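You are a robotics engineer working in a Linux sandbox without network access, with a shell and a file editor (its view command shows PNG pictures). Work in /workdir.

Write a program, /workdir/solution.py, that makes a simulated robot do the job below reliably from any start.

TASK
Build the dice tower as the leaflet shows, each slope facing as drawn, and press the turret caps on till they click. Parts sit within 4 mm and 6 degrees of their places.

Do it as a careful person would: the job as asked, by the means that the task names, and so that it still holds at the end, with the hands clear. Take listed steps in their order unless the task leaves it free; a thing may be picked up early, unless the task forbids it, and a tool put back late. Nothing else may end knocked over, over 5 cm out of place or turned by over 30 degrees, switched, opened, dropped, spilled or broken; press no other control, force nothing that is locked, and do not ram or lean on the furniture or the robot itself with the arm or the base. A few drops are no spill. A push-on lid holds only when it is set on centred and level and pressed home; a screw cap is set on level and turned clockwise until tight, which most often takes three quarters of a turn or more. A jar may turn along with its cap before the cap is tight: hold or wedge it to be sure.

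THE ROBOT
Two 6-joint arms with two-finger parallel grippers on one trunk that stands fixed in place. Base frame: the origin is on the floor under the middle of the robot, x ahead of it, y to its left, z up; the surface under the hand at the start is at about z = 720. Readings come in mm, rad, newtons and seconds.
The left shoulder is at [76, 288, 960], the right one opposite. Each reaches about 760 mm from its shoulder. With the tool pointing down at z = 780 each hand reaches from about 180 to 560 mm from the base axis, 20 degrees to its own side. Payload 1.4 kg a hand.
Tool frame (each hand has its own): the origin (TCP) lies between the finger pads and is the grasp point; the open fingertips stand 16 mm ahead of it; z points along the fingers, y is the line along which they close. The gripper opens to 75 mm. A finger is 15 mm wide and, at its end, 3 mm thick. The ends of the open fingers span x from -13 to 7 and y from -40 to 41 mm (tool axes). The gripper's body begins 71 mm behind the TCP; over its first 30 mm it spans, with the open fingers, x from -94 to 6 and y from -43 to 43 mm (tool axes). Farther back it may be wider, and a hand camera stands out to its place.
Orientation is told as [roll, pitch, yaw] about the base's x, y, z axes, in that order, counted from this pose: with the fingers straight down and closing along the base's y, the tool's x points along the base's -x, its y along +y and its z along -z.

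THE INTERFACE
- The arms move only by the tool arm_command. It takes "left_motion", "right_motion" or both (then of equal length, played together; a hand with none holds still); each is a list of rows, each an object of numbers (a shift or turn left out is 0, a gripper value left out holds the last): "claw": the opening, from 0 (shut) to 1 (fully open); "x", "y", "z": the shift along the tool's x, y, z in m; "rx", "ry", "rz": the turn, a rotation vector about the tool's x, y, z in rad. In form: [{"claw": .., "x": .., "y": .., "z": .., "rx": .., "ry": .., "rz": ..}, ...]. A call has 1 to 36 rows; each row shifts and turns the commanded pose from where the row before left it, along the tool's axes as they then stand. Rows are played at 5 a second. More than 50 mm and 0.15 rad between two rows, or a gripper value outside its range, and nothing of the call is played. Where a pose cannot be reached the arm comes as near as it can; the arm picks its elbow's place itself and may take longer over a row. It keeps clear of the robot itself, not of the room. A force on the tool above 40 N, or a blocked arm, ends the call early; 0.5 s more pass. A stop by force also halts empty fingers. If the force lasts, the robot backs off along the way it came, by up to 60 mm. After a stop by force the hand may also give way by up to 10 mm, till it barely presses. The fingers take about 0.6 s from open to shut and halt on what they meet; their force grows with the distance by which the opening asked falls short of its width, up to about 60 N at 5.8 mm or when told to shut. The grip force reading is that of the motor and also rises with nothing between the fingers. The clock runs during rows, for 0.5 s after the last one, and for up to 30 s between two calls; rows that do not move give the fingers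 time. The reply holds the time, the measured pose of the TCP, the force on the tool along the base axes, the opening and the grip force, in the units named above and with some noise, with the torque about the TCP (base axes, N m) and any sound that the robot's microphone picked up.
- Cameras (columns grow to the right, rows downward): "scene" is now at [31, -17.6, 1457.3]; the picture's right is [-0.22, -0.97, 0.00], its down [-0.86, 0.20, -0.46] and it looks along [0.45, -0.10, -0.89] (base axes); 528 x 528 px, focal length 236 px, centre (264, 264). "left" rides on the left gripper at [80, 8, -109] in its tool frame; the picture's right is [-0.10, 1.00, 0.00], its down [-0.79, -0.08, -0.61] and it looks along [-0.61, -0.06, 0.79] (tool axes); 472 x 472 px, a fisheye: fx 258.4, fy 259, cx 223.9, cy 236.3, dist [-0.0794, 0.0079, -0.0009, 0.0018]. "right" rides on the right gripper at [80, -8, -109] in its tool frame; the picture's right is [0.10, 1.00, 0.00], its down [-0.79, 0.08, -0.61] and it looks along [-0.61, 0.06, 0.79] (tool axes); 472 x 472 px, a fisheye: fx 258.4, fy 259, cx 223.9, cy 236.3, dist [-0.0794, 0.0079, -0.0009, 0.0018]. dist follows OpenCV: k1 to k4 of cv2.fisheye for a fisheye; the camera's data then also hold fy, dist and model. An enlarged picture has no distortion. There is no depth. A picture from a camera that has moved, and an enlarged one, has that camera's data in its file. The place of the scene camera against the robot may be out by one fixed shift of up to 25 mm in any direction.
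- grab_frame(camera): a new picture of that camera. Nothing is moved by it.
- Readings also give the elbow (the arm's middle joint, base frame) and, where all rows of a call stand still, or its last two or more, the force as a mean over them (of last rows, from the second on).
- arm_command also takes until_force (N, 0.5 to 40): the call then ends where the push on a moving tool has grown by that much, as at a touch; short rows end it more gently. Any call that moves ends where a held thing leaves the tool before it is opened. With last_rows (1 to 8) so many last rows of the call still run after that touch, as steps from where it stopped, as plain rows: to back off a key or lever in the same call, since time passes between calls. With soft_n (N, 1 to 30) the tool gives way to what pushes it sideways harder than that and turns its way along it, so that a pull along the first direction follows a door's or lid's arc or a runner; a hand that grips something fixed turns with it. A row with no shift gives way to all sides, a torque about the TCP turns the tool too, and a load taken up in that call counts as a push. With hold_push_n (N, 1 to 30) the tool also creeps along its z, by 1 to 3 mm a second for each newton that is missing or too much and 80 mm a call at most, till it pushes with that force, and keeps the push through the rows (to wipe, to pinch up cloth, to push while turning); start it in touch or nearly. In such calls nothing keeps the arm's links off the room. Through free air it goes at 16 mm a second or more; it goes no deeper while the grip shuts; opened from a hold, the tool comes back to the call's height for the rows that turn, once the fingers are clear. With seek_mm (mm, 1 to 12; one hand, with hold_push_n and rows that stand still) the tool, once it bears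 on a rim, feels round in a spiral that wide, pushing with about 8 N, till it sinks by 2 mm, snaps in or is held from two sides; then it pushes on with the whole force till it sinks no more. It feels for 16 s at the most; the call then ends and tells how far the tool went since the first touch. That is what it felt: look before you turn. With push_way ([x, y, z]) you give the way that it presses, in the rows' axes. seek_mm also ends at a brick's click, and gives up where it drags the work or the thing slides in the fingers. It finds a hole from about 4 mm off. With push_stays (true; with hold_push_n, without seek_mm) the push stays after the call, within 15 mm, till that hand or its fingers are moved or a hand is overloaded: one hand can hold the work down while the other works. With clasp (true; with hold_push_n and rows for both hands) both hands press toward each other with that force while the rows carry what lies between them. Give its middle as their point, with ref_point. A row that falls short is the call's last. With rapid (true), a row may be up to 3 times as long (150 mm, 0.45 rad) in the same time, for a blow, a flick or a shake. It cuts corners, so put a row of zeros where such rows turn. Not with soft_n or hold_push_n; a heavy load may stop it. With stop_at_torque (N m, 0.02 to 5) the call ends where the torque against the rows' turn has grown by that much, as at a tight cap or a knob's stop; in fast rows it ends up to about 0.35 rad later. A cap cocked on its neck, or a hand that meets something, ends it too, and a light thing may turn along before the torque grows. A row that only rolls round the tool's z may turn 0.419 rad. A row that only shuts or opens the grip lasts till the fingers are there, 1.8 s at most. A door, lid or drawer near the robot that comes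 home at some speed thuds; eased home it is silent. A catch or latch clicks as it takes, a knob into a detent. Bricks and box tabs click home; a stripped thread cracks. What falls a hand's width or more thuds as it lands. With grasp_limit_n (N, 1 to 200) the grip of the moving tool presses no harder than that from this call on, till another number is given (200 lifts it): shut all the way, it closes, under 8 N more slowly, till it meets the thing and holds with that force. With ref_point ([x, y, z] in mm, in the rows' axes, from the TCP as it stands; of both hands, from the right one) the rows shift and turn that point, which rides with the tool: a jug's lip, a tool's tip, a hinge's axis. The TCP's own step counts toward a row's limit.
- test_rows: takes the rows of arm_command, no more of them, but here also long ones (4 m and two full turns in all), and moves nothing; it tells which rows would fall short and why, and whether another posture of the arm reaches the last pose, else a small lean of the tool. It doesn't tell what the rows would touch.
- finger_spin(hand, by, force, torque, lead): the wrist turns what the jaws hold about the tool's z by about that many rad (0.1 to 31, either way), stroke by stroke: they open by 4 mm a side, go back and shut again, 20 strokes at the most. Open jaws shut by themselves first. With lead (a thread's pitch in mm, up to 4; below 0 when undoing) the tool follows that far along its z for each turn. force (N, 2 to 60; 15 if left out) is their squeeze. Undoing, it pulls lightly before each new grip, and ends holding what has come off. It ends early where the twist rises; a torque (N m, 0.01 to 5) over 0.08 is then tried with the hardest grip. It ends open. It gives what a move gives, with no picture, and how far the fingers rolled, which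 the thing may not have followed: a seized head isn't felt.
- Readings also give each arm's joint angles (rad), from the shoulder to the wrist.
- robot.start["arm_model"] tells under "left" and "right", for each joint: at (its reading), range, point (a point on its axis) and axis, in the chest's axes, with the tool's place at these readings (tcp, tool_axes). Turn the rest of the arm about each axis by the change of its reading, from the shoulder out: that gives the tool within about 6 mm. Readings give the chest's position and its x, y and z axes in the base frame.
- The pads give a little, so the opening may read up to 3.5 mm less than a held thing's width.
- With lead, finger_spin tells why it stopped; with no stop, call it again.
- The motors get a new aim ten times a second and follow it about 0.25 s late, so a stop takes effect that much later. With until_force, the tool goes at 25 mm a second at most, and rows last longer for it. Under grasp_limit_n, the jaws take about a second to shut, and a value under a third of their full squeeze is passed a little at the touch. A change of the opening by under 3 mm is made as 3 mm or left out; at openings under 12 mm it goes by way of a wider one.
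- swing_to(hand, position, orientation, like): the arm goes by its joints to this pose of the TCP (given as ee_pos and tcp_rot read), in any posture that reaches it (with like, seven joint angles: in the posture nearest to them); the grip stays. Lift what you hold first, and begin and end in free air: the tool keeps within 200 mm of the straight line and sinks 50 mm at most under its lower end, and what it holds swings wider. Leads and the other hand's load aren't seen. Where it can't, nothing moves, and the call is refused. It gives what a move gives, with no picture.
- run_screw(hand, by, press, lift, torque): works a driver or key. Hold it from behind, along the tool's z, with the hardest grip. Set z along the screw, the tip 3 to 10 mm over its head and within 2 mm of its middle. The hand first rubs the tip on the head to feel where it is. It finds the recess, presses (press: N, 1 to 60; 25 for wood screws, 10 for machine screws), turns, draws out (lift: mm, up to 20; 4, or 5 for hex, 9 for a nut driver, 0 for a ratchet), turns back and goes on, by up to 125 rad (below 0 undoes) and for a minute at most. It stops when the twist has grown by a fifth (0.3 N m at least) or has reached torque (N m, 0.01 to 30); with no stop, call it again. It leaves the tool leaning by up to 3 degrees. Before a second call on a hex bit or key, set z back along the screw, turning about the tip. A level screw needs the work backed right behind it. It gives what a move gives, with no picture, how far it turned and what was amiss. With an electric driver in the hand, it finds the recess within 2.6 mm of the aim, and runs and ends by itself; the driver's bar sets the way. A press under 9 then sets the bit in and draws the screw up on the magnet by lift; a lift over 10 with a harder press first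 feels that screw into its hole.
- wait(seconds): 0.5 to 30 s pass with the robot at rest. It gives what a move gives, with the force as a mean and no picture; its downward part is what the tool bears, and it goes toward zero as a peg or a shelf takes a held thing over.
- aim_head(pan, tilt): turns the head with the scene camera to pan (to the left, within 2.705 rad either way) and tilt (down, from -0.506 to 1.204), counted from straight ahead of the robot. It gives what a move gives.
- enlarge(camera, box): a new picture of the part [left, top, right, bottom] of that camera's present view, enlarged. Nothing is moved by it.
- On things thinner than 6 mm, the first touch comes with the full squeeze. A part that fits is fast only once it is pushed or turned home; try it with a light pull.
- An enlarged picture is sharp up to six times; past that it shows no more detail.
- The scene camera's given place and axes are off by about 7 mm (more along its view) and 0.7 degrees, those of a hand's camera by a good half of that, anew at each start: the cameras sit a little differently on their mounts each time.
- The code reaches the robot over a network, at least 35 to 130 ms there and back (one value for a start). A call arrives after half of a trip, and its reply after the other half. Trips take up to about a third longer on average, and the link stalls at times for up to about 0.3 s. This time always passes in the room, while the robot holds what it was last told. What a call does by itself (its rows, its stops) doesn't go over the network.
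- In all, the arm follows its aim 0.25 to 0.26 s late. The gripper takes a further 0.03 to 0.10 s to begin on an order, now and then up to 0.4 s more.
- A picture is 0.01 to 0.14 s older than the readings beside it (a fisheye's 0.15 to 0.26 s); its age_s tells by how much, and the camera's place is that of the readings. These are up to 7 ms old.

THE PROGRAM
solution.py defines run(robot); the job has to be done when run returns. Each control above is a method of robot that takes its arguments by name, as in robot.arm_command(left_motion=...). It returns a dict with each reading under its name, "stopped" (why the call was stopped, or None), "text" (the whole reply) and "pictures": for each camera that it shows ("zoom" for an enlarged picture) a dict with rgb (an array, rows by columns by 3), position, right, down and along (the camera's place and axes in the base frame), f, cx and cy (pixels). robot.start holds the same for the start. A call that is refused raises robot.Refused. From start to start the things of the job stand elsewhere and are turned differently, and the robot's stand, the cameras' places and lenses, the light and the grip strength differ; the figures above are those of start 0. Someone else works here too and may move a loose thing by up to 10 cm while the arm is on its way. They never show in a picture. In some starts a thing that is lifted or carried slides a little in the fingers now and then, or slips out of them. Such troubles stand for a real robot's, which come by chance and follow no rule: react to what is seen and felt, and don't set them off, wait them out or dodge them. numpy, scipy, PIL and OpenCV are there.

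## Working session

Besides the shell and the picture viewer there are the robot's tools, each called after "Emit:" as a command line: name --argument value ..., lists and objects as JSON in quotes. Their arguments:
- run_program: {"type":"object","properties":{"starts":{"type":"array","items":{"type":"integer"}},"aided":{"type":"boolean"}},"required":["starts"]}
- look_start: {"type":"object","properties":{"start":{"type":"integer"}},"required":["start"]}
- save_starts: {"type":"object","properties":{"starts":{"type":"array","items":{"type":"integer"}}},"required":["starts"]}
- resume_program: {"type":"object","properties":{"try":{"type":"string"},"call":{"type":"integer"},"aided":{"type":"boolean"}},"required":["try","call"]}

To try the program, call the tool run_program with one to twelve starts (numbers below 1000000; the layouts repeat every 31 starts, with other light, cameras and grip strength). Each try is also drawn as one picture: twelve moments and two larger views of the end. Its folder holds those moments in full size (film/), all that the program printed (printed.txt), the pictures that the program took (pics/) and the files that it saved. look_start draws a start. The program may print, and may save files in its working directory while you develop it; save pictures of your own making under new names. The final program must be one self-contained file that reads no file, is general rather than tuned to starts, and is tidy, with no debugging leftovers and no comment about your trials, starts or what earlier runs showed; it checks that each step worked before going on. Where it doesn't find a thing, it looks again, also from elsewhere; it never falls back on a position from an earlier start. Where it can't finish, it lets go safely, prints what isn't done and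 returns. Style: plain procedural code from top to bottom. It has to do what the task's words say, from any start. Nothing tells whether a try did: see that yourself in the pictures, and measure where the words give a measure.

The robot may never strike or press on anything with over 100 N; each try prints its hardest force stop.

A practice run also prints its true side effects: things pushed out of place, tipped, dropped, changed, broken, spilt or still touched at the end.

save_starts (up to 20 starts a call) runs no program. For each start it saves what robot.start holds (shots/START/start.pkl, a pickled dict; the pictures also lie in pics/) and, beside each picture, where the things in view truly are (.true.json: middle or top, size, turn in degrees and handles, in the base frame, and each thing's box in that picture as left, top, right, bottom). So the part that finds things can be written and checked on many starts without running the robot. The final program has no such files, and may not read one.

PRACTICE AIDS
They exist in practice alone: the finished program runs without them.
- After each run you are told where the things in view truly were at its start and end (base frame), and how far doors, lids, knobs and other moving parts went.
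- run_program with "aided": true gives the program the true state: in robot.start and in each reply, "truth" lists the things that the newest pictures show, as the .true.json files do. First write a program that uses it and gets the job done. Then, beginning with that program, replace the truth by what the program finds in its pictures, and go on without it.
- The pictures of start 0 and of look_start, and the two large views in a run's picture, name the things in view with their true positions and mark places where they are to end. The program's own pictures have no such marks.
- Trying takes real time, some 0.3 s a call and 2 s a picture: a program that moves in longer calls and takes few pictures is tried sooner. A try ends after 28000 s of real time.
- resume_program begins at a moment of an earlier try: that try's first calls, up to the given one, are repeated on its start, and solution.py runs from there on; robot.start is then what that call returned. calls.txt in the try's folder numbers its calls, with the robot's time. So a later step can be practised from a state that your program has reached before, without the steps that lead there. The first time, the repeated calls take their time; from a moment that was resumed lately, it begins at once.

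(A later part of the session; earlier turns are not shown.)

```bash
cd /workdir && cat src/2_vision.py src/3_find.py
```

```text
# ---------------------------------------------------------------- fitting models to pictures

def link(pose, mm=0.0, degrees=0.0):
    """A pose that a fit may change, with its doubt along and about its own axes."""
    return Record(pose=pose.copy(), doubt=np.r_[np.ones(3) * mm, np.radians(np.ones(3) * degrees)])


def hinge(pose, point, mm, degrees):
    """A chain for a pose that is in doubt about a given point, in the axes that the pose is given in."""
    return [link(shift(*point), mm, degrees), link(shift(*-np.asarray(point)) @ pose)]


def chained(chain):
    T = np.eye(4)
    for part in chain:
        T = T @ part.pose
    return T


def body(shape, chain):
    return Record(model=shape, chain=chain)


def camera_pose(picture):
    u, _, v = np.linalg.svd(np.array([picture["right"], picture["down"], picture["along"]]).T)
    T = shift(*picture["position"])
    T[:3, :3] = u @ v
    return T


def as_view(picture, chain):
    light = cv2.GaussianBlur(picture["rgb"].astype(np.float32) ** 1.5 / 16, (0, 0), 0.7)
    return Record(rgb=picture["rgb"], light=light, chain=chain, far=None, f=picture["f"],
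                  centre=np.array([picture["cx"], picture["cy"]]) - 0.5, size=np.array(light.shape[1::-1]))


def pixels(view, points):
    """Where points, given in the camera's frame, lie in an enlarged picture."""
    return view.centre + view.f * points[..., :2] / np.maximum(points[..., 2:], 1e-3)


def hidden(solids, eyes, points):
    """Which of the points have one of the solids between them and the eye. A solid around the eye doesn't count."""
    hit = np.zeros(len(points), bool)
    reach, ray = length(eyes - points), unit(eyes - points)
    for piece in solids:
        middle = piece.points.mean(0)
        radius = length(piece.points - middle).max()
        ahead = ((middle - points) * ray).sum(1)
        i = np.flatnonzero(~hit & (length(middle - points) ** 2 - ahead ** 2 < radius ** 2) & (ahead > -radius))
        if len(i):
            rate = ray[i] @ piece.planes[:, :3].T
            t = -(points[i] @ piece.planes[:, :3].T + piece.planes[:, 3] + 0.15) / np.where(np.abs(rate) < 1e-9, 1e-9, rate)
            enter, leave = np.where(rate <= -1e-9, t, 0).max(1), np.where(rate > -1e-9, t, 1e9).min(1)
            hit[i] = (np.maximum(enter, 0) < leave) & (leave < reach[i])
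    return hit


def facing_edges(shape, eyes):
    ray = unit(eyes[..., None, :] - shape.edges)
    left, right = (ray * shape.left).sum(-1), (ray * shape.right).sum(-1)
    across = np.abs((ray * shape.along).sum(-1)) < 0.985
    return np.where(shape.smooth, left * right < 0, np.maximum(left, right) > 0.02) & across


def in_sight(view, thing, points, i, screens):
    """Those of the thing's points, numbered i, that lie in the picture with nothing in front of them."""
    pose, camera = chained(thing.chain), chained(view.chain)
    u = pixels(view, moved(inverse(camera) @ pose, points[i]))
    i = i[((u > 4) & (u < view.size - 5)).all(1)]
    for screen in screens:
        if len(i):
            into = inverse(chained(screen.chain))
            i = i[~hidden(screen.model.solids, moved(into, camera[:3, 3]), moved(into @ pose, points[i]))]
    return i


def seen_edges(view, thing, screens):
    eye = moved(inverse(chained(thing.chain)), chained(view.chain)[:3, 3])
    return in_sight(view, thing, thing.model.edges, np.flatnonzero(facing_edges(thing.model, eye)), screens)


def trace(view, thing, i):
    """Edge points in the picture: pixels, normals, places before the camera, and pixels along the normal per mm."""
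    into = inverse(chained(view.chain)) @ chained(thing.chain)
    places = moved(into, thing.model.edges[i])
    u = pixels(view, places)
    slope = np.stack([pixels(view, places + 0.01 * axis) - u for axis in np.eye(3)], -1) * 100
    way = unit(np.einsum("nij,nj->ni", slope, thing.model.along[i] @ into[:3, :3].T))
    normal = np.c_[-way[:, 1], way[:, 0]]
    return u, normal, places, np.einsum("nij,ni->nj", slope, normal)


def nearest_edge(view, u, normal, reach):
    """How many pixels along its normal each point is from a step in colour, and how strong that is."""
    offsets = np.arange(-2 * reach - 1, 2 * reach + 2) * 0.5
    strip = 0
    for aside in (-1.5, 0, 1.5):
        p = ((u + aside * normal[:, ::-1] * (1, -1))[:, None] + normal[:, None] * offsets[:, None]).astype(np.float32)
        strip = strip + cv2.remap(view.light, p[..., 0], p[..., 1], cv2.INTER_LINEAR, borderMode=cv2.BORDER_REPLICATE)
    step = length((strip[:, 2:] - strip[:, :-2]) / (strip.mean(1, keepdims=True) + 60))
    peak = (step[:, 1:-1] >= step[:, :-2]) & (step[:, 1:-1] > step[:, 2:])
    k = np.argmax(peak * np.sqrt(np.minimum(step[:, 1:-1], 0.25)) * np.exp(-(offsets[2:-2] / reach) ** 2), axis=1)
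    row = np.arange(len(u))
    a, b, c = step[row, k], step[row, k + 1], step[row, k + 2]
    return offsets[k + 2] + 0.25 * np.clip((a - c) / np.minimum(a - 2 * b + c, -1e-6), -1, 1), b * peak[row, k]


def fit(views, bodies, screens=(), reaches=(6, 4, 3, 3, 2, 2)):
    """Moves all links in doubt till model edges lie on picture edges, and notes on each body how well they do."""
    chains = [item.chain for item in [*views, *bodies]]
    links = list({id(part): part for chain in chains for part in chain if part.doubt.any()}.values())
    column = {id(part): 6 * k for k, part in enumerate(links)}
    first = [inverse(part.pose) for part in links]
    prior = np.concatenate([1 / np.maximum(part.doubt, 1e-5) ** 2 for part in links])
    for thing in bodies:
        thing.agree, thing.count = 0.0, 0
    for number, reach in enumerate(reaches):
        if number in (0, len(reaches) // 2):
            pairs = [(view, k, seen_edges(view, thing, [*bodies, *screens])) for view in views for k, thing in enumerate(bodies)]
        found = []
        for view, k, i in pairs:
            if len(i):
                u, normal, places, gain = trace(view, bodies[k], i)
                camera = chained(view.chain)
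                places, gain, rows = moved(camera, places), gain @ camera[:3, :3].T, np.zeros((len(i), len(prior)))
                for sign, chain in ((1, bodies[k].chain), (-1, view.chain)):
                    for depth, part in enumerate(chain):
                        if id(part) in column:
                            frame = chained(chain[:depth + 1])
                            local, at = gain @ frame[:3, :3], column[id(part)]
                            rows[:, at:at + 6] += sign * np.c_[local, np.cross(moved(inverse(frame), places), local)]
                found.append((rows, *nearest_edge(view, u, normal, reach), np.full(len(i), k), length(gain)))
        if not found:
            return
        rows, miss, strength, owner, scale = map(np.concatenate, zip(*found))
        used = np.concatenate([to_step(before @ part.pose) for before, part in zip(first, links)])
        change = np.zeros(len(prior))
        for width in (0.6, 0.35, 0.25):
            weight = np.clip((strength - 0.015) / 0.08, 0, 1) / (1 + ((miss - rows @ change) / (width * reach)) ** 2) ** 2
            change = np.linalg.solve(rows.T @ (rows * weight[:, None]) + np.diag(prior), rows.T @ (weight * miss) - prior * used)
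        for part in links:
            part.pose = part.pose @ from_step(change[column[id(part)]:][:6])
    good = (np.abs(miss - rows @ change) < np.maximum(0.9, 0.12 * scale)) & (strength > 0.03)
    for k, thing in enumerate(bodies):
        thing.count = (owner == k).sum()
        thing.agree = good[owner == k].sum() / max(thing.count, 1)


def edge_distances(view):
    """For each of eight directions, how far (in quarter pixels) every pixel is from an edge that runs that way."""
    if view.far is None:
        level = cv2.GaussianBlur(np.log(view.light + 20), (0, 0), 0.7)
        gx, gy = cv2.Sobel(level, cv2.CV_32F, 1, 0), cv2.Sobel(level, cv2.CV_32F, 0, 1)
        xx, xy, yy = (np.einsum("ijk,ijk->ij", a, b) for a, b in ((gx, gx), (gx, gy), (gy, gy)))
        way, size = 0.5 * np.arctan2(2 * xy, xx - yy), 125 * np.sqrt(xx + yy)
        edge = cv2.Canny((size * np.cos(way)).astype(np.int16), (size * np.sin(way)).astype(np.int16), 25, 45, L2gradient=True)
        rows, columns = np.nonzero(edge)
        view.far = np.empty((8, *edge.shape), np.uint8)
        for k in range(8):
            alike, free = np.cos(2 * way[rows, columns] - k * np.pi / 4) > 0.8, np.ones_like(edge)
            free[rows[alike], columns[alike]] = 0
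            view.far[k] = np.minimum(cv2.distanceTransform(free, cv2.DIST_L2, 3) * 4, 255)
    return view.far


def direction_number(normal):
    return np.round(np.arctan2(normal[..., 1], normal[..., 0]) * 8 / np.pi).astype(int) % 8


def edge_worth(width):
    return (1 / (1 + (np.arange(256) / 4 / width) ** 2)).astype(np.float32)


def search(views, bodies, loose, screens=(), count=3000):
    """Moves one link, anywhere within its doubt, to where the most model edges lie near picture edges."""
    dice, found = np.random.default_rng(0), []
    for (number, view), thing in product(enumerate(views), bodies):
        on_body, on_view = ([part is loose for part in item.chain] for item in (thing, view))
        i = seen_edges(view, thing, [*bodies, *screens]) if any(on_body) != any(on_view) else []
        if len(i):
            sign, chain = (1, thing.chain[:on_body.index(True) + 1]) if any(on_body) else (-1, view.chain[:on_view.index(True) + 1])
            u, normal, places, _ = trace(view, thing, i)
            into = inverse(chained(view.chain)) @ chained(chain)
            local = moved(inverse(into), places)
            motions = [*np.eye(3), *(np.cross(axis, local) for axis in np.eye(3))]
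            slope = np.stack([pixels(view, moved(into, local + sign * 1e-4 * motion)) - u for motion in motions], -1) * 1e4
            found.append((u, slope * loose.doubt, direction_number(normal), np.full(len(i), number)))
    if not found:
        return
    u, slope, direction, owner = map(np.concatenate, zip(*found))
    some = dice.permutation(len(u))[:240]
    u, slope, direction, owner = u[some], slope[some], direction[some], owner[some]

    def score(trials, width):
        total = 0
        for number, view in enumerate(views):
            i = owner == number
            p = (slope[i] @ trials.T + u[i, :, None] + 0.5).astype(np.int32).clip(0, view.size[:, None] - 1)
            total = total + edge_worth(width)[edge_distances(view)[direction[i, None], p[:, 1], p[:, 0]]].sum(0)
        return total / len(u) - 0.004 * (trials ** 2).sum(1)

    gain = np.einsum("nij,nik->jk", slope, slope) / len(u)
    trials = np.vstack([np.zeros(6), dice.normal(size=(count, 6))])
    for width in np.geomspace(max(np.sqrt(np.trace(gain)) / 5, 2), 1.2, 6):
        best = trials[np.argsort(-score(trials, width))[:count // 30]]
        jitter = np.linalg.cholesky(np.linalg.inv(gain / (0.6 * width) ** 2 + 6 * np.eye(6)))
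        trials = np.vstack([best, np.repeat(best, 14, 0) + dice.normal(size=(14 * len(best), 6)) @ jitter.T])
    loose.pose = loose.pose @ from_step(trials[score(trials, 1.2).argmax()] * loose.doubt)


# ---------------------------------------------------------------- finding things on the table

# Redness, yellowness and log brightness of each paint, and how far the first two may stray.
PAINTS = dict(brown=(0.15, 0.10, -0.6, 0.05), felt=(-0.17, 0.18, -0.8, 0.05), dowel=(0.05, 0.10, 0.5, 0.04),
              green=(-0.28, 0.29, -0.6, 0.08), pale=(0.02, 0.05, 0.3, 0.045), orange=(0.32, 0.18, -0.2, 0.06),
              wood=(0.22, 0.15, -0.6, 0.07), brick=(0.08, 0.13, 0.25, 0.04), red=(0.45, 0.06, -0.6, 0.07),
              glass=(-0.05, 0.02, 0.05, 0.05), grey=(-0.01, 0.01, -0.15, 0.035), yellow=(0.14, 0.30, -0.2, 0.06),
              blue=(-0.09, -0.24, -0.2, 0.09), table=(-0.01, 0.02, 0.0, 0.03), board=(0.09, 0.13, 0.3, 0.04),
              paper=(0.0, 0.01, 0.7, 0.03))
PAINT_NUMBER = {name: k for k, name in enumerate(PAINTS)}
UNSEEN = ("leaflet", "mast", "trunk", "clutter")


def paint_likeness():
    """For each paint, how like it every one of 32 x 32 x 32 colours is."""
    r, g, b = (np.indices((32, 32, 32)).reshape(3, -1) * 8 + 9) / 94
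    total = r + g + b
    return np.array([np.exp(-0.5 * (((r - g) / total - red) ** 2 + ((g - b) / total - yellow) ** 2) / stray ** 2
                            - 0.5 * ((np.log(total / 3) - bright) / 0.9) ** 2)
                     for red, yellow, bright, stray in PAINTS.values()], np.float32)


LIKENESS = paint_likeness()


def colour_numbers(rgb):
    levels = rgb.astype(np.uint16) >> 3
    return levels[..., 0] << 10 | levels[..., 1] << 5 | levels[..., 2]


def likeness(view, points, paints):
    """How like the given paints the picture is where it shows these points of the room."""
    u = np.round(pixels(view, moved(inverse(chained(view.chain)), points))).astype(int).clip(0, view.size - 1)
    return LIKENESS[paints, colour_numbers(view.rgb[u[..., 1], u[..., 0]])]


def paint_numbers(names):
    return np.array([PAINT_NUMBER[name] for name in names], int)


def colour_match(views, thing, screens):
    """How well the faces of a fitted body have the colours that they should, from 0 to 1."""
    shape, pose, found = thing.model, chained(thing.chain), []
    for view in views:
        eye = moved(inverse(pose), chained(view.chain)[:3, 3])
        i = np.flatnonzero((unit(eye - shape.spots[:900]) * shape.normals[:900]).sum(1) > 0.15)
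        i = in_sight(view, thing, shape.spots, i, [thing, *screens])
        found += list(likeness(view, moved(pose, shape.spots[i]), paint_numbers(shape.paints[i])))
    return np.mean(np.minimum(np.array(found) * 2, 1)) if found else 0.0


def map_table(view):
    """Notes the outlines of the table and of the boards on it, and where the leaflet stands."""
    grid = np.stack(np.meshgrid(np.arange(170, 900, 4), np.arange(-700, 700, 4), [TABLE + 4], indexing="ij"), -1)[:, :, 0]
    u = np.round(pixels(view, moved(inverse(chained(view.chain)), grid))).astype(int).clip(0, view.size - 1)
    bright = view.rgb[u[..., 1], u[..., 0]].mean(-1)
    grey, wooden = (likeness(view, grid, PAINT_NUMBER[name]) for name in ("table", "board"))
    bright /= np.median(bright[grey > 0.3])

    def patches(mask, least):
        mask = cv2.morphologyEx(mask.astype(np.uint8), cv2.MORPH_OPEN, np.ones((3, 3), np.uint8))
        _, labels, stats, _ = cv2.connectedComponentsWithStats(mask, connectivity=4)
        return [grid[labels == k][:, :2].astype(np.float32) for k in np.flatnonzero(stats[:, 4] > least) if k]

    world.table = cv2.convexHull(np.vstack(patches((grey > 0.1) & (bright > 0.68) & (bright < 1.4), 800)))
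    world.boards = [moved(rack.pose, list(product((-40, 240), (-120, 120), [0])))[:, :2] for rack in all_of("rack")]
    if world.boards:
        wooden_top = (wooden > 0.3) & (depth_inside(world.table, grid) > 0) & (depth_inside(world.boards[0], grid) < -90)
        world.boards += [cv2.boxPoints(cv2.minAreaRect(patch)) for patch in patches(wooden_top, 800)]
    paper = patches((bright > 1.4) & (likeness(view, grid, PAINT_NUMBER["paper"]) > 0.1) & (grid[..., 0] > 560), 300)
    if paper:
        rim = cv2.convexHull(np.vstack(paper))[:, 0]
        sides = np.roll(rim, -1, 0) - rim
        k = sides[:, 1].argmin()
        pose = shift(*rim[k], TABLE) @ turn(Z, np.arctan2(sides[k, 0], -sides[k, 1]))
        local = moved(inverse(pose), np.c_[np.vstack(paper), np.zeros(sum(map(len, paper)))])
        foot = local[local[:, 0] < 30, 1]
        pose = pose @ shift(0, (foot.min() + foot.max()) / 2)
        world.things = [thing for thing in world.things if thing.kind != "leaflet"] + [new_thing("leaflet", pose)]


def new_thing(kind, pose):
    """step and seat: the step that has built a part in, and where it sits on the base; rise: how far it has to be
    lifted to be free; racked: whether it stands in the rack; sure: whether its pose is known well enough to take it;
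    home: where it was last taken from; failures: the names of the arms that have had trouble with it."""
    return Record(kind=kind, pose=pose, step=None, seat=None, rise=KINDS[kind].rise, racked=False, sure=True, home=pose,
                  failures=[])


def all_of(kind):
    return [thing for thing in world.things if thing.kind == kind]


def depth_inside(polygon, points):
    """How far inside a convex outline the points are; outside it is below zero."""
    sides = ConvexHull(polygon.reshape(-1, 2)).equations
    return -(points[..., :2] @ sides[:, :2].T + sides[:, 2]).max(-1)


def ground(points, inset=0):
    """The height of the table or board under the points, with the boards taken as smaller by an inset."""
    on_board = np.zeros(np.shape(points)[:-1], bool)
    for board in world.boards:
        on_board |= depth_inside(board, points) > inset
    return TABLE + BOARD * on_board


def resting(kind, rest):
    """The pose of a part that rests in this way with its middle over the origin. A rest's height leaves a gap under it."""
    shape = KINDS[kind].model
    x, y, _ = moved(rest, shape.middle)
    return shift(-x, -y, rest[2, 3] - moved(rest, shape.corners)[:, 2].min()) @ rest


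def scan(view, kind, rest, places, step, screens):
    """Tries a resting part at each place with every heading; gives the best score and pose for each place."""
    shape, camera, lying = KINDS[kind].model, chained(view.chain), resting(kind, rest)
    folds = KINDS[kind].folds if abs(rest[2, 2]) > 0.99 else 1
    count = int(np.ceil(6 * length(moved(lying, shape.corners)[:, :2]).max() / step / folds))
    poses = turn(Z, np.arange(count) * 2 * np.pi / folds / count) @ lying
    centre = places.mean(0)
    eyes = moved(inverse(shift(*centre) @ poses), camera[:3, 3])

    def template(points, facing, most):
        order = np.random.default_rng(0).permutation(len(points))
        i = order[np.argsort(~facing[:, order], axis=1, kind="stable")[:, :most]]
        room = moved(poses, points[i]) + centre
        clear = np.take_along_axis(facing, i, 1).ravel() & ~hidden(shape.solids, eyes.repeat(i.shape[1], 0), points[i].reshape(-1, 3))
        for screen in screens:
            into = inverse(chained(screen.chain))
            clear &= ~hidden(screen.model.solids, moved(into, camera[:3, 3]), moved(into, room.reshape(-1, 3)))
        clear = clear.reshape(i.shape)
        return i, moved(inverse(camera), room).astype(np.float32), (clear / np.maximum(clear.sum(1, keepdims=True), most / 3))

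    def lookup(points, offsets):
        p = points[None] + offsets[:, None, None]
        scale = np.float32(view.f) / p[..., 2]
        return [(p[..., k] * scale + np.float32(view.centre[k] + 0.5)).astype(np.int32).clip(0, view.size[k] - 1) for k in (1, 0)]

    i, edges, edge_share = template(shape.edges, facing_edges(shape, eyes), 110)
    way = pixels(view, edges + shape.along[i] @ np.swapaxes(poses[:, :3, :3], 1, 2) @ camera[:3, :3]) - pixels(view, edges)
    direction = direction_number(way[..., ::-1] * (-1, 1))
    facing = (unit(eyes[:, None] - shape.spots[:300]) * shape.normals[:300]).sum(-1) > 0.15
    j, spots, spot_share = template(shape.spots[:300], facing, 40)
    paints, worth = paint_numbers(shape.paints[:300])[j], edge_worth(0.45 * step * view.f / length(camera[:3, 3] - centre))
    scores = []
    for offsets in np.array_split(((places - centre) @ camera[:3, :3]).astype(np.float32), len(places) * count // 3000 + 1):
        row, column = lookup(edges, offsets)
        lines = (worth[edge_distances(view)[direction, row, column]] * edge_share).sum(-1)
        row, column = lookup(spots, offsets)
        colours = (np.minimum(2 * LIKENESS[paints, colour_numbers(view.rgb[row, column])], 1) * spot_share).sum(-1)
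        scores.append(lines * (0.15 + colours))
    scores = np.vstack(scores)
    return scores.max(1), poses[scores.argmax(1)]


def candidates(view, kind, rest, places, step, screens, most):
    """The best separate poses for a resting part among those places that show its paint nearby."""
    shape, lying = KINDS[kind].model, resting(kind, rest)
    spots = moved(spins(4) @ lying, shape.spots[shape.paints == KINDS[kind].paint][:10]).reshape(-1, 3)
    places = places[(likeness(view, places[:, None] + spots, PAINT_NUMBER[KINDS[kind].paint]) > 0.3).mean(1) > 0.2]
    cells, found = np.floor(places[:, :2] / 130), []
    for cell in np.unique(cells, axis=0):
        some = places[(cells == cell).all(1)]
        scores, poses = scan(view, kind, rest, some, step, screens)
        found += [(scores[k], shift(*some[k]) @ poses[k], some[k]) for k in np.argsort(-scores)[:60]]
    best = []
    for score, pose, place in sorted(found, key=lambda item: -item[0]):
        if len(best) < most and all(length(place - other) > 2.2 * step for _, _, other in best):
            best.append((score, pose, place))
    return [(score, pose) for score, pose, _ in best]


def untwisted(kind, pose, before):
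    """The turn of a round part about its own axis cannot be seen, so it is left as it was before."""
    return pose @ turn(Z, -to_step(inverse(before) @ pose)[5]) if KINDS[kind].folds > 4 else pose


def refine(views, kind, pose, mm, degrees, screens=()):
    """Fits one part near a pose; gives the fitted pose, and how well its edges and its colours agree, from 0 to 1."""
    shape = KINDS[kind].model
    part = body(shape, hinge(pose, moved(pose, shape.middle), mm, degrees))
    search(views, [part], part.chain[0], screens)
    fit(views, [part], screens, (4, 3, 2, 2))
    return untwisted(kind, chained(part.chain), pose), part.agree * min(part.count / 25, 1), colour_match(views, part, screens)


def near(kind, a, b, mm, degrees):
    """Whether two poses of a part are within so many mm and degrees, counting turns that look the same as none."""
    middle = KINDS[kind].model.middle
    angle = min(length(to_step(inverse(a @ spin) @ b)[3:]) for spin in spins(KINDS[kind].folds))
    if KINDS[kind].folds > 4:
        angle = np.arccos(min(a[:3, 2] @ b[:3, 2], 1))
    return length(moved(a, middle) - moved(b, middle)) < mm and np.degrees(angle) < degrees


def overlap(kind, pose, things):
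    """The share of a part that would lie within one of the things."""
    spots = moved(pose, KINDS[kind].model.spots[:150])
    return max([np.mean(box_distances(spots, thing.pose, KINDS[thing.kind].model.boxes) < 1.5) for thing in things], default=0)


def box_distances(points, pose, boxes):
    local = moved(inverse(pose), points)[..., None, :]
    beyond = np.maximum(boxes[:, 0] - local, local - boxes[:, 1])
    return (length(np.maximum(beyond, 0)) + np.minimum(beyond.max(-1), 0)).min(-1)


def as_screens(things):
    return [body(KINDS[thing.kind].model, [link(thing.pose)]) for thing in things if thing.kind not in UNSEEN]


def identify(views, kind, pose, mm, degrees, screens=(), colour_share=0.6, trust=0.0):
    """Like refine, but also tries the part turned in the ways that look much the same; gives a pose and its quality.

    Another turn has to be better by trust than the given one; with a trust of 1, none is tried.
    """
    fits = [refine(views, kind, pose, mm, degrees, screens)]
    fits += [refine(views, kind, fits[0][0] @ flip, 1.5, 1.5, screens) for flip in KINDS[kind].lookalikes if trust < 1]
    for (turned, edges, _), flip in zip(fits[1:], KINDS[kind].lookalikes):
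        if edges > fits[0][1]:
            fits[0] = max(fits[0], refine(views, kind, turned @ flip, 1.5, 1.5, screens), key=lambda item: item[1])
    fits = [(pose, edges * (1 - colour_share + colour_share * colours)) for pose, edges, colours in fits]
    return max(fits, key=lambda item: item[1] + 0.06 * (item[0][2, 2] > 0.9) + trust * (item is fits[0]))


def levelled(kind, pose, most=0.22):
    """The pose turned about the part's middle so that it lies as it would at rest, or None if that takes a wider turn."""
    if KINDS[kind].folds > 4:
        ups = [np.r_[unit(pose[2, :2]) * length(rest[2, :2]), rest[2, 2]] for rest in KINDS[kind].rests]
    else:
        ups = [(rest @ spin)[2, :3] for rest in KINDS[kind].rests for spin in spins(KINDS[kind].folds)]
    up = pose[:3, :3] @ max(ups, key=lambda up: up @ pose[2, :3])
    middle, axis = moved(pose, KINDS[kind].model.middle), np.cross(up, UP)
    righting = from_step(np.r_[0, 0, 0, unit(axis) * np.arcsin(min(length(axis), 1))])
    return shift(*middle) @ righting @ shift(*-middle) @ pose if up[2] > np.cos(most) else None


def settled(kind, pose, mm=10):
    """The pose at which a part rests on the table or on a board, if one is within so many mm of the given pose."""
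    level = levelled(kind, pose, min(mm / KINDS[kind].model.radius, 0.22))
    if level is None:
        return pose
    if KINDS[kind].folds > 4:
        level = level @ turn(Z, np.arctan2(level[2, 1], level[2, 0]))
    corners = moved(level, KINDS[kind].model.corners)
    drop = corners[:, 2].min() - ground(corners.mean(0))
    return shift(0, 0, -drop) @ level if abs(drop) < mm else pose


def find_parts(view, kind, wanted, rests, known, unsure=2.0, good=0.55):
    """Looks over the whole table for so many parts of a kind, besides the things that are known."""
    step = np.clip(KINDS[kind].model.radius / 14, 4, 9)
    places = np.stack(np.meshgrid(np.arange(160, 810, step), np.arange(-680, 680, step), [0.0]), -1).reshape(-1, 3)
    places[:, 2] = ground(places)
    local = moved(inverse(chained(view.chain)), places)
    pictured = (np.abs(pixels(view, local) / view.size - 0.5) < 0.5).all(1) & (local[:, 2] > 2 * KINDS[kind].model.radius)
    places = places[pictured & (depth_inside(world.table, places) > -15)]
    for leaflet in all_of("leaflet"):
        places = places[box_distances(places + UP, leaflet.pose, KINDS["leaflet"].model.boxes) > 0]
    screens, found = as_screens(known), []
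    tried = [item for rest in rests for item in candidates(view, kind, rest, places, step, screens, 3 * wanted + 2)]
    tried.sort(key=lambda item: -item[0])
    fitted = [identify([view], kind, pose, (0.55 * step, 0.55 * step, unsure), 3, screens)
              for score, pose in tried[:4 * wanted + min(2 * len(rests), 24)] if score > 0.5 * tried[0][0]]
    for pose, quality in sorted(fitted, key=lambda item: -item[1]):
        mirage = any(thing.kind == kind and near(kind, thing.pose, pose, 12, 12) for thing in world.mirages)
        if len(found) < wanted and quality > good and not mirage and overlap(kind, pose, known + found) < 0.25:
            found.append(new_thing(kind, pose))
    return found


def take_stock(view, rack):
    """Notes the parts that stand in the rack, and tells the panels apart by their colours."""
    for kind, place in STOCK:
        part, others = new_thing(kind, rack.pose @ place), [new_thing(k, rack.pose @ p) for k, p in STOCK if p is not place]
        if kind in PANELS:
            part.kind = max(PANELS, key=lambda panel: colour_match(
                [view], body(KINDS[panel].model, [link(part.pose)]), as_screens(others)))
        part.racked = True
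        world.things.append(part)
```

```bash
cd /workdir && cat src/4_arm.py src/5_room.py
```

```text
# ---------------------------------------------------------------- the arms

AXES = (Z, Y, Y, Y, X, Z)
LINKS = (shift(20), shift(0, 0, 264), shift(-60, 0, 245), shift(0, 0, 74), shift(), shift(44, 0, 166.3))
LOWEST = np.array([-1.7, -0.9, 0.42, -1.5, -1.5, -2.02])
HIGHEST = np.array([1.7, 2.0, 2.7, 1.5, 1.5, 2.02])
STIFFNESS = np.array([80e3, 80e3, 80e3, 11e3, 11e3, 11e3])
# How far a joint trails its aim when it turns back and when it turns on, and how widely it lands.
TRAIL = np.array([(-5.5, -22, -21, -16, -13, -10), (5.5, 21, 15, 13.5, 13, 10)]) / 1000
SCATTER = np.array([1.7, 3.3, 4.5, 3.7, 2.0, 2.3]) / 1000
# By what share of a row the joints of the wrist lag behind the others.
LAG = np.array([0, 0, 0, 0.6, 0.65, 0.65])
SHOULDER = np.eye(6)[1]
DOWN = np.diag([-1.0, 1.0, -1.0, 1.0])
OPEN, EMPTY = 75.0, 0.4
NEWTONS_PER_MM3 = 1.1e-5


def new_arm(name, side):
    """offsets: true joint angles less those read; mount: the camera in the tool's frame; grip: the held part in it."""
    return Record(name=name, side=side, root=shift(60, 300 * side, 960), offsets=np.zeros(6), trail=TRAIL.copy(),
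                  mount=None, reading=None, aim=None, gap=OPEN, held=None, grip=None)


def other(arm):
    return next(item for item in world.arms if item is not arm)


def arm_frames(arm, joints):
    """The frame at each joint and, last, that of the tool."""
    frames = [np.broadcast_to(arm.root, joints.shape[:-1] + (4, 4))]
    for k, (axis, onward) in enumerate(zip(AXES, LINKS)):
        frames.append(frames[-1] @ turn(axis, joints[..., k]) @ onward)
    return frames


def tool_pose(arm, joints):
    return arm_frames(arm, joints)[-1]


def joints_now(arm):
    return arm.reading + arm.offsets


def hand_pose(arm):
    return tool_pose(arm, joints_now(arm))


def joints_for(arm, pose):
    """The joint angles for poses of the tool; out of range where a pose is too far away."""
    wrist = moved(pose, -LINKS[5][:3, 3]) - arm.root[:3, 3]
    bearing = np.arctan2(wrist[..., 1], wrist[..., 0])
    local = turn(Z, -bearing) @ pose
    lean, pitch = -np.arcsin(local[..., 1, 2].clip(-1, 1)), np.arctan2(local[..., 0, 2], local[..., 2, 2]) % (2 * np.pi)
    rest = turn(X, -lean) @ turn(Y, -pitch) @ local
    x = np.hypot(wrist[..., 0], wrist[..., 1]) - LINKS[0][0, 3] - LINKS[3][2, 3] * np.sin(pitch)
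    z = wrist[..., 2] - LINKS[3][2, 3] * np.cos(pitch)
    upper, fore = LINKS[1][2, 3], length(LINKS[2][:3, 3])
    cosine = (x ** 2 + z ** 2 - upper ** 2 - fore ** 2) / (2 * upper * fore)
    bend = np.arccos(np.clip(cosine, -1, 1))
    shoulder = np.arctan2(x, z) - np.arctan2(fore * np.sin(bend), upper + fore * np.cos(bend))
    elbow = bend - np.arctan2(LINKS[2][0, 3], LINKS[2][2, 3])
    return np.stack([bearing, shoulder, elbow, pitch - shoulder - elbow, lean, np.arctan2(rest[..., 1, 0], rest[..., 0, 0])], -1)


def leeway(arm, joints):
    """How far the joints are from the nearest end of their ranges; below zero where they are out of range."""
    reading = joints - arm.offsets
    return np.minimum(reading - LOWEST, HIGHEST - reading).min(-1)


def joints_near(arm, pose, start):
    """The joint angles for a pose; where it is out of range, those from which the fingers come nearest to it."""
    joints, low, high = joints_for(arm, pose), LOWEST + arm.offsets, HIGHEST + arm.offsets
    if leeway(arm, joints) >= 0:
        return joints
    return least_squares(lambda joints: to_step(inverse(pose) @ tool_pose(arm, joints)) * (1, 1, 1, 60, 60, 60),
                         np.clip(start, low + 0.001, high - 0.001), bounds=(low, high), max_nfev=40).x


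def jacobian(arm, joints, point):
    """How a point that rides with the tool, given in the tool's frame, shifts and turns with each joint."""
    *frames, tool = arm_frames(arm, joints)
    axes = np.stack([frame[..., :3, axis] for frame, axis in zip(frames, AXES)], -2)
    levers = moved(tool, point)[..., None, :] - np.stack([frame[..., :3, 3] for frame in frames], -2)
    return np.swapaxes(np.concatenate([np.cross(axes, levers), axes], -1), -1, -2)


def strain(arm, joints, force, point):
    """How far the joints have to be aimed beyond where they are, to push with a force at a point of the tool."""
    return force @ jacobian(arm, joints, point)[..., :3, :] / STIFFNESS


def load_strain(arm, joints):
    if arm.held is None:
        return np.zeros_like(joints)
    shape = KINDS[arm.held.kind].model
    return strain(arm, joints, NEWTONS_PER_MM3 * shape.volume * UP, moved(arm.grip, shape.balance))


def read_pose(reply, arm):
    roll, pitch, yaw = reply[arm.name + "_tcp_rot"]
    return shift(*reply[arm.name + "_ee_pos"]) @ turn(Z, yaw) @ turn(Y, pitch) @ turn(X, roll) @ DOWN


def note(reply):
    """Takes over the readings of a reply."""
    world.clicks += any(sound in (reply.get("heard") or "") for sound in ("snap", "click"))
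    for arm in world.arms:
        arm.reading, arm.gap = joints_for(arm, read_pose(reply, arm)), reply[arm.name + "_finger_gap"]
        if arm.held is not None:
            arm.held.pose = hand_pose(arm) @ arm.grip
    return reply


def aim_afresh(arm):
    """Aims the arm at where it is, so that its aim is known."""
    aim = arm.reading + arm.trail.mean(0) + load_strain(arm, joints_now(arm))
    pose = tool_pose(arm, aim)
    angles = Rotation.from_matrix((pose @ DOWN)[:3, :3]).as_euler("xyz")
    try:
        note(world.robot.swing_to(hand=arm.name, position=pose[:3, 3].tolist(), orientation=angles.tolist()))
        arm.aim = aim
    except world.robot.Refused:
        arm.aim = arm.reading


def send(arm, aims, gap=None):
    """Plays joint aims as rows. Raises Trouble if the robot stops or falls short on the way."""
    rows, pose = [], tool_pose(arm, arm.aim)
    for aim in aims:
        step = to_step(inverse(pose) @ tool_pose(arm, aim))
        count = int(max(length(step[:3]) / 45, length(step[3:]) / 0.135)) + 1
        for after in tool_pose(arm, np.linspace(arm.aim, aim, count + 1)[1:]):
            step = to_step(inverse(pose) @ after) / (1000, 1000, 1000, 1, 1, 1)
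            rows.append(dict(zip(("x", "y", "z", "rx", "ry", "rz"), step.tolist())))
            pose = after
        arm.aim = aim
    if gap is not None:
        rows[0]["claw"] = float(np.clip(gap / OPEN, 0, 1))
    for first in range(0, len(rows), 36):
        try:
            reply = note(world.robot.arm_command(**{arm.name + "_motion": rows[first:first + 36]}))
            stopped = reply["stopped"] or "out of reach" * ("out of reach" in reply["text"])
        except world.robot.Refused as refusal:
            stopped = f"refused: {refusal}"
        if stopped:
            aim_afresh(arm)
            raise Trouble(f"the {arm.name} arm did not get there ({stopped})")


def follow(arm, path, beyond=0.0, free=True):
    """Goes through joint angles, one a row. Each joint is aimed ahead by what it trails, and slackened at the end.

    beyond is a further strain, for pushing. A move through free air also teaches how far the joints trail.
    """
    points = np.vstack([joints_now(arm), path])
    ways = np.sign(np.diff(points, axis=0)) * (np.ptp(points, axis=0) > 0.001)
    aims = points[1:] - arm.offsets + load_strain(arm, points[1:]) + arm.trail.mean(0) + beyond
    ahead = aims + ways * (arm.trail[1] - arm.trail[0]) / 2
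    ahead[:-1] += LAG * np.diff(ahead, axis=0)
    send(arm, np.clip([*ahead, *[ahead[-1]] * 3, aims[-1]], LOWEST - 0.025, HIGHEST + 0.025))
    if free:
        miss = points[-1] - joints_now(arm)
        if np.abs(miss).max() > 0.12:
            aim_afresh(arm)
            raise Trouble(f"something holds the {arm.name} arm back")
        lesson = 0.35 * np.clip(miss, -0.012, 0.012) * (ways[-1] == np.array([[-1], [1]]))
        arm.trail = np.clip(arm.trail + lesson, TRAIL - 0.016, TRAIL + 0.016)


def eased(count):
    """Shares of a way, in so many rows, that start and end slowly."""
    return (1 - np.cos(np.pi * np.arange(1, count + 1) / count)) / 2


def swing(arm, start, goal):
    """The rows of a straight way in the joints."""
    poses = tool_pose(arm, np.linspace(start, goal, 9))
    steps = np.array([to_step(step) for step in inverse(poses[:-1]) @ poses[1:]])
    count = int(max(length(steps[:, :3]).sum() / 28, length(steps[:, 3:]).sum() / 0.09)) + 2
    return start + eased(count)[:, None] * (goal - start)


def line(arm, goal, pace):
    """The rows of a straight way of the tool to a pose, with about so many mm in each."""
    start = hand_pose(arm)
    step = to_step(inverse(start) @ goal)
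    count = int(max(length(step[:3]) / pace, length(step[3:]) / 0.08)) + 1
    rows = [joints_now(arm)]
    for share in eased(count):
        rows.append(joints_near(arm, start @ from_step(step * share), rows[-1]))
    return rows[1:]


def glide(arm, goal, pace=14.0, **options):
    follow(arm, line(arm, goal, pace), **options)


def set_fingers(arm, gap):
    send(arm, [arm.aim] * 4, gap)


JOINT_SETS = [np.flatnonzero(used) for used in product((0, 1), repeat=6)][1:]


def error_from(arm, goal, point, weights):
    """The weighted shift and turn that would bring a point of the tool to where it is with the tool at a goal."""
    pose = hand_pose(arm)
    return weights @ np.r_[moved(goal, point) - moved(pose, point), to_step(goal @ inverse(pose))[3:]]


def line_up(arm, goal, point, weights, within):
    """Nudges the tool to a pose till the weighted error of a point of it is within bounds; tells that error.

    A joint that is moved lands a little off and the others stay put, so each nudge moves as few as will do.
    """
    for attempt in range(12):
        joints, error = joints_now(arm), error_from(arm, goal, point, weights)
        if length(error) < within * (1 + attempt / 12):
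            break
        effect, options = weights @ jacobian(arm, joints, point), []
        for used in JOINT_SETS:
            change = np.zeros(6)
            change[used] = np.linalg.lstsq(effect[:, used], error, rcond=None)[0]
            left, spread = length(error - effect @ change), effect[:, used] * (SCATTER[used] + 0.03 * np.abs(change[used]))
            if left < 0.75 * length(error) and leeway(arm, joints + change) > min(leeway(arm, joints) - 0.001, 0.04):
                options.append((left ** 2 + 0.6 * (spread ** 2).sum(), joints + change))
        if not options:
            break
        follow(arm, [min(options, key=lambda item: item[0])[1]])
    return length(error)


# ---------------------------------------------------------------- keeping clear

MARGIN = 28.0
LEVERS = np.array([500, 500, 420, 300, 240, 140])
FINGER = KINDS["finger_b"].model
FINGER_POINTS = np.vstack([FINGER.edges[::2], FINGER.spots[:90], FINGER.corners])
HAND_BALLS = np.array([(x, y, -86, 17) for x in np.linspace(-83, -7, 6) for y in np.linspace(-33, 33, 5)]
                      + [(-44, 0, z, 37) for z in range(-125, -200, -24)]
                      + [(x, 0, -137, 17) for x in (0, 22, 44, 66)] + [(92, y, -125, 20) for y in (-9, 9)], float)
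WRIST_BALLS = np.array([(-58, 0, 0, 44), (-82, 0, 0, 44), (-25, 0, -50, 36)], float)
FOREARM_BALLS = np.array([(0, 0, z, 48) for z in range(-250, 1, 50)], float)
HAND_OUTLINE = np.array([(x, 0, z, 1.0) for x, z in ((5.6, 16), (-5.3, 16), (-16.6, 4), (-74, -51), (-99, -68), (106, -111))])


def finger_things(pose, gap):
    return [new_thing(kind, pose @ shift(0, side * gap / 2)) for kind, side in (("finger_a", -1), ("finger_b", 1))]


def arm_things(arm, joints=None):
    frames = arm_frames(arm, joints_now(arm) if joints is None else joints)
    return finger_things(frames[6], arm.gap) + [new_thing("hand", frames[6]), new_thing("wrist", frames[4])] + [
        new_thing("limb", frames[k] @ shift(0, 0, -250)) for k in (2, 3)]


def obstacles(arm):
    return [thing for thing in world.things if thing is not arm.held] + arm_things(other(arm))


def hand_balls(gap):
    """Balls that stand for the hand, as rows of place and radius in the tool's frame."""
    finger = np.c_[FINGER_POINTS + (0, gap / 2, 0), np.zeros(len(FINGER_POINTS))]
    return np.vstack([finger, finger * (1, -1, 1, 1), HAND_BALLS])


def distances(points, things, limit):
    """How far the points are from the nearest of the things, up to a limit."""
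    least = np.full(points.shape[:-1], float(limit))
    for thing in things:
        shape, berth = KINDS[thing.kind].model, KINDS[thing.kind].berth
        middle = moved(thing.pose, shape.middle)
        close = np.einsum("...i,...i->...", points - middle, points - middle) < (shape.radius + berth + limit) ** 2
        if close.any():
            least[close] = np.minimum(least[close], box_distances(points[close], thing.pose, shape.boxes) - berth)
    return least


def clearance(arm, joints, gap, things, carried=None, floor=True):
    """For each row of joint angles, how far the arm and what it carries stay from the things and the table."""
    frames, balls = arm_frames(arm, joints), hand_balls(gap)
    if carried is not None:
        shape = KINDS[carried.kind].model
        outside = moved(arm.grip, np.vstack([shape.spots[:120], shape.edges[::len(shape.edges) // 100 + 1]]))
        balls = np.vstack([balls, np.c_[outside, np.zeros(len(outside))]])
    groups = (frames[6], balls), (frames[4], WRIST_BALLS), (frames[3], FOREARM_BALLS)
    points = np.concatenate([moved(frame, some[:, :3]) for frame, some in groups], -2)
    radii = np.concatenate([some[:, 3] for _, some in groups])
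    room = points[..., 2] - ground(points, 6) + (1.5 if floor else 50)
    for some, limit in ((radii == 0, MARGIN + 5), (radii > 0, 110)):
        room[:, some] = np.minimum(room[:, some], distances(points[:, some], things, limit))
    return (room - radii).min(-1)


def span(a, b):
    return length((a - b) * LEVERS)


def route(arm, goal):
    """Joint angles to go through, so that the arm comes to the goal by a short way with room to spare."""
    start, things = joints_now(arm), obstacles(arm)
    at_ends = clearance(arm, np.array([start, goal]), arm.gap, things, arm.held) - 2

    def free(a, b):
        steps = np.linspace(a, b, int(span(a, b) / 18) + 2)
        wanted = np.minimum(np.minimum(at_ends[0] + 0.1 * span(steps, start), at_ends[1] + 0.1 * span(steps, goal)), MARGIN)
        return all((clearance(arm, steps[k::4], arm.gap, things, arm.held) >= wanted[k::4]).all()
                   for k in (2, 0, 1, 3) if k < len(steps))

    if free(start, goal):
        return [goal]
    trees, ways = [[(0.0, [start])], [(0.0, [goal])]], []
    for attempt in range(600):
        if len(ways) * attempt > 200:
            break
        share = np.clip(world.dice.uniform(-0.3, 1.3), 0, 1)
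        via = start + share * (goal - start) + (world.dice.normal(size=6) * 30 - (0, 45, 20, 0, 0, 0)) * (1.5 + attempt / 40) / LEVERS
        via = np.clip(via, LOWEST + arm.offsets + 0.03, HIGHEST + arm.offsets - 0.03)
        if clearance(arm, via[None], arm.gap, things, arm.held)[0] < min(MARGIN, at_ends.min() + 5):
            continue
        reached = []
        for tree in trees:
            ranked = sorted(tree, key=lambda node: 0.6 * node[0] + span(node[1][-1], via))[:3]
            for cost, path in ranked:
                if free(path[-1], via):
                    tree.append((cost + span(path[-1], via) + 60, path + [via]))
                    reached.append(tree[-1])
                    break
        if len(reached) == 2:
            ways.append((reached[0][0] + reached[1][0], reached[0][1][1:-1] + reached[1][1][::-1]))
    if not ways:
        raise Trouble(f"no free way for the {arm.name} arm")
    return min(ways, key=lambda way: way[0])[1]


def travel(arm, goal):
    stops = [joints_now(arm), *route(arm, goal)]
    follow(arm, np.vstack([swing(arm, a, b) for a, b in zip(stops, stops[1:])]))


def travel_to(arm, pose):
    """Travels to a pose of the tool, or to one close by."""
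    goal = joints_near(arm, pose, joints_now(arm))
    if length(to_step(inverse(pose) @ tool_pose(arm, goal)) * (1, 1, 1, 60, 60, 60)) > 12:
        raise Trouble(f"the {arm.name} arm cannot reach so far")
    travel(arm, goal)


def park(arm):
    """Takes the arm out to its own side, where it hides nothing from the head."""
    rest = np.array([0.9 * arm.side, 0.3, 1.4, 1.3, 0, 0])
    if span(joints_now(arm), rest) > 60:
        travel(arm, rest)


def viewpoints(arm, point, nearest, farthest, things, room):
    """Joint angles that bring the point before the hand's camera with room around the arm, and the camera's places."""
    count, dice = 1200, world.dice
    toward = np.arctan2(*(point - arm.root[:3, 3])[1::-1])
    sight = turn(Z, toward + dice.uniform(-1.3, 1.3, count)) @ turn(Y, dice.uniform(-1.35, -0.1, count)) @ DOWN
    eyes = point - dice.uniform(nearest, farthest, (count, 1)) * sight[:, :3, 2]
    poses = sight @ turn(Z, dice.uniform(-0.8, 0.8, count)) @ turn(Y, 0.25)
    poses[:, :3, 3] = eyes - poses[:, :3, :3] @ arm.mount[:3, 3]
    joints = joints_for(arm, poses)
    i = np.flatnonzero(leeway(arm, joints) > 0.12)[:220]
    i = i[clearance(arm, joints[i], arm.gap, things) > min(room, MARGIN)]
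    i = i[(distances(moved(poses[i], HAND_BALLS[:, :3]), things, room + 40) - HAND_BALLS[:, 3]).min(-1) > room]
    return joints[i], eyes[i]


def share_in_sight(eyes, points, things):
    """For each eye, the share of the points that none of the things hide."""
    pairs = np.repeat(eyes, len(points), 0), np.tile(points, (len(eyes), 1))
    clear = np.ones(len(pairs[0]), bool)
    for thing in things:
        clear[clear] = ~hidden(KINDS[thing.kind].model.solids, *(moved(inverse(thing.pose), ends[clear]) for ends in pairs))
    return clear.reshape(len(eyes), len(points)).mean(1)
```

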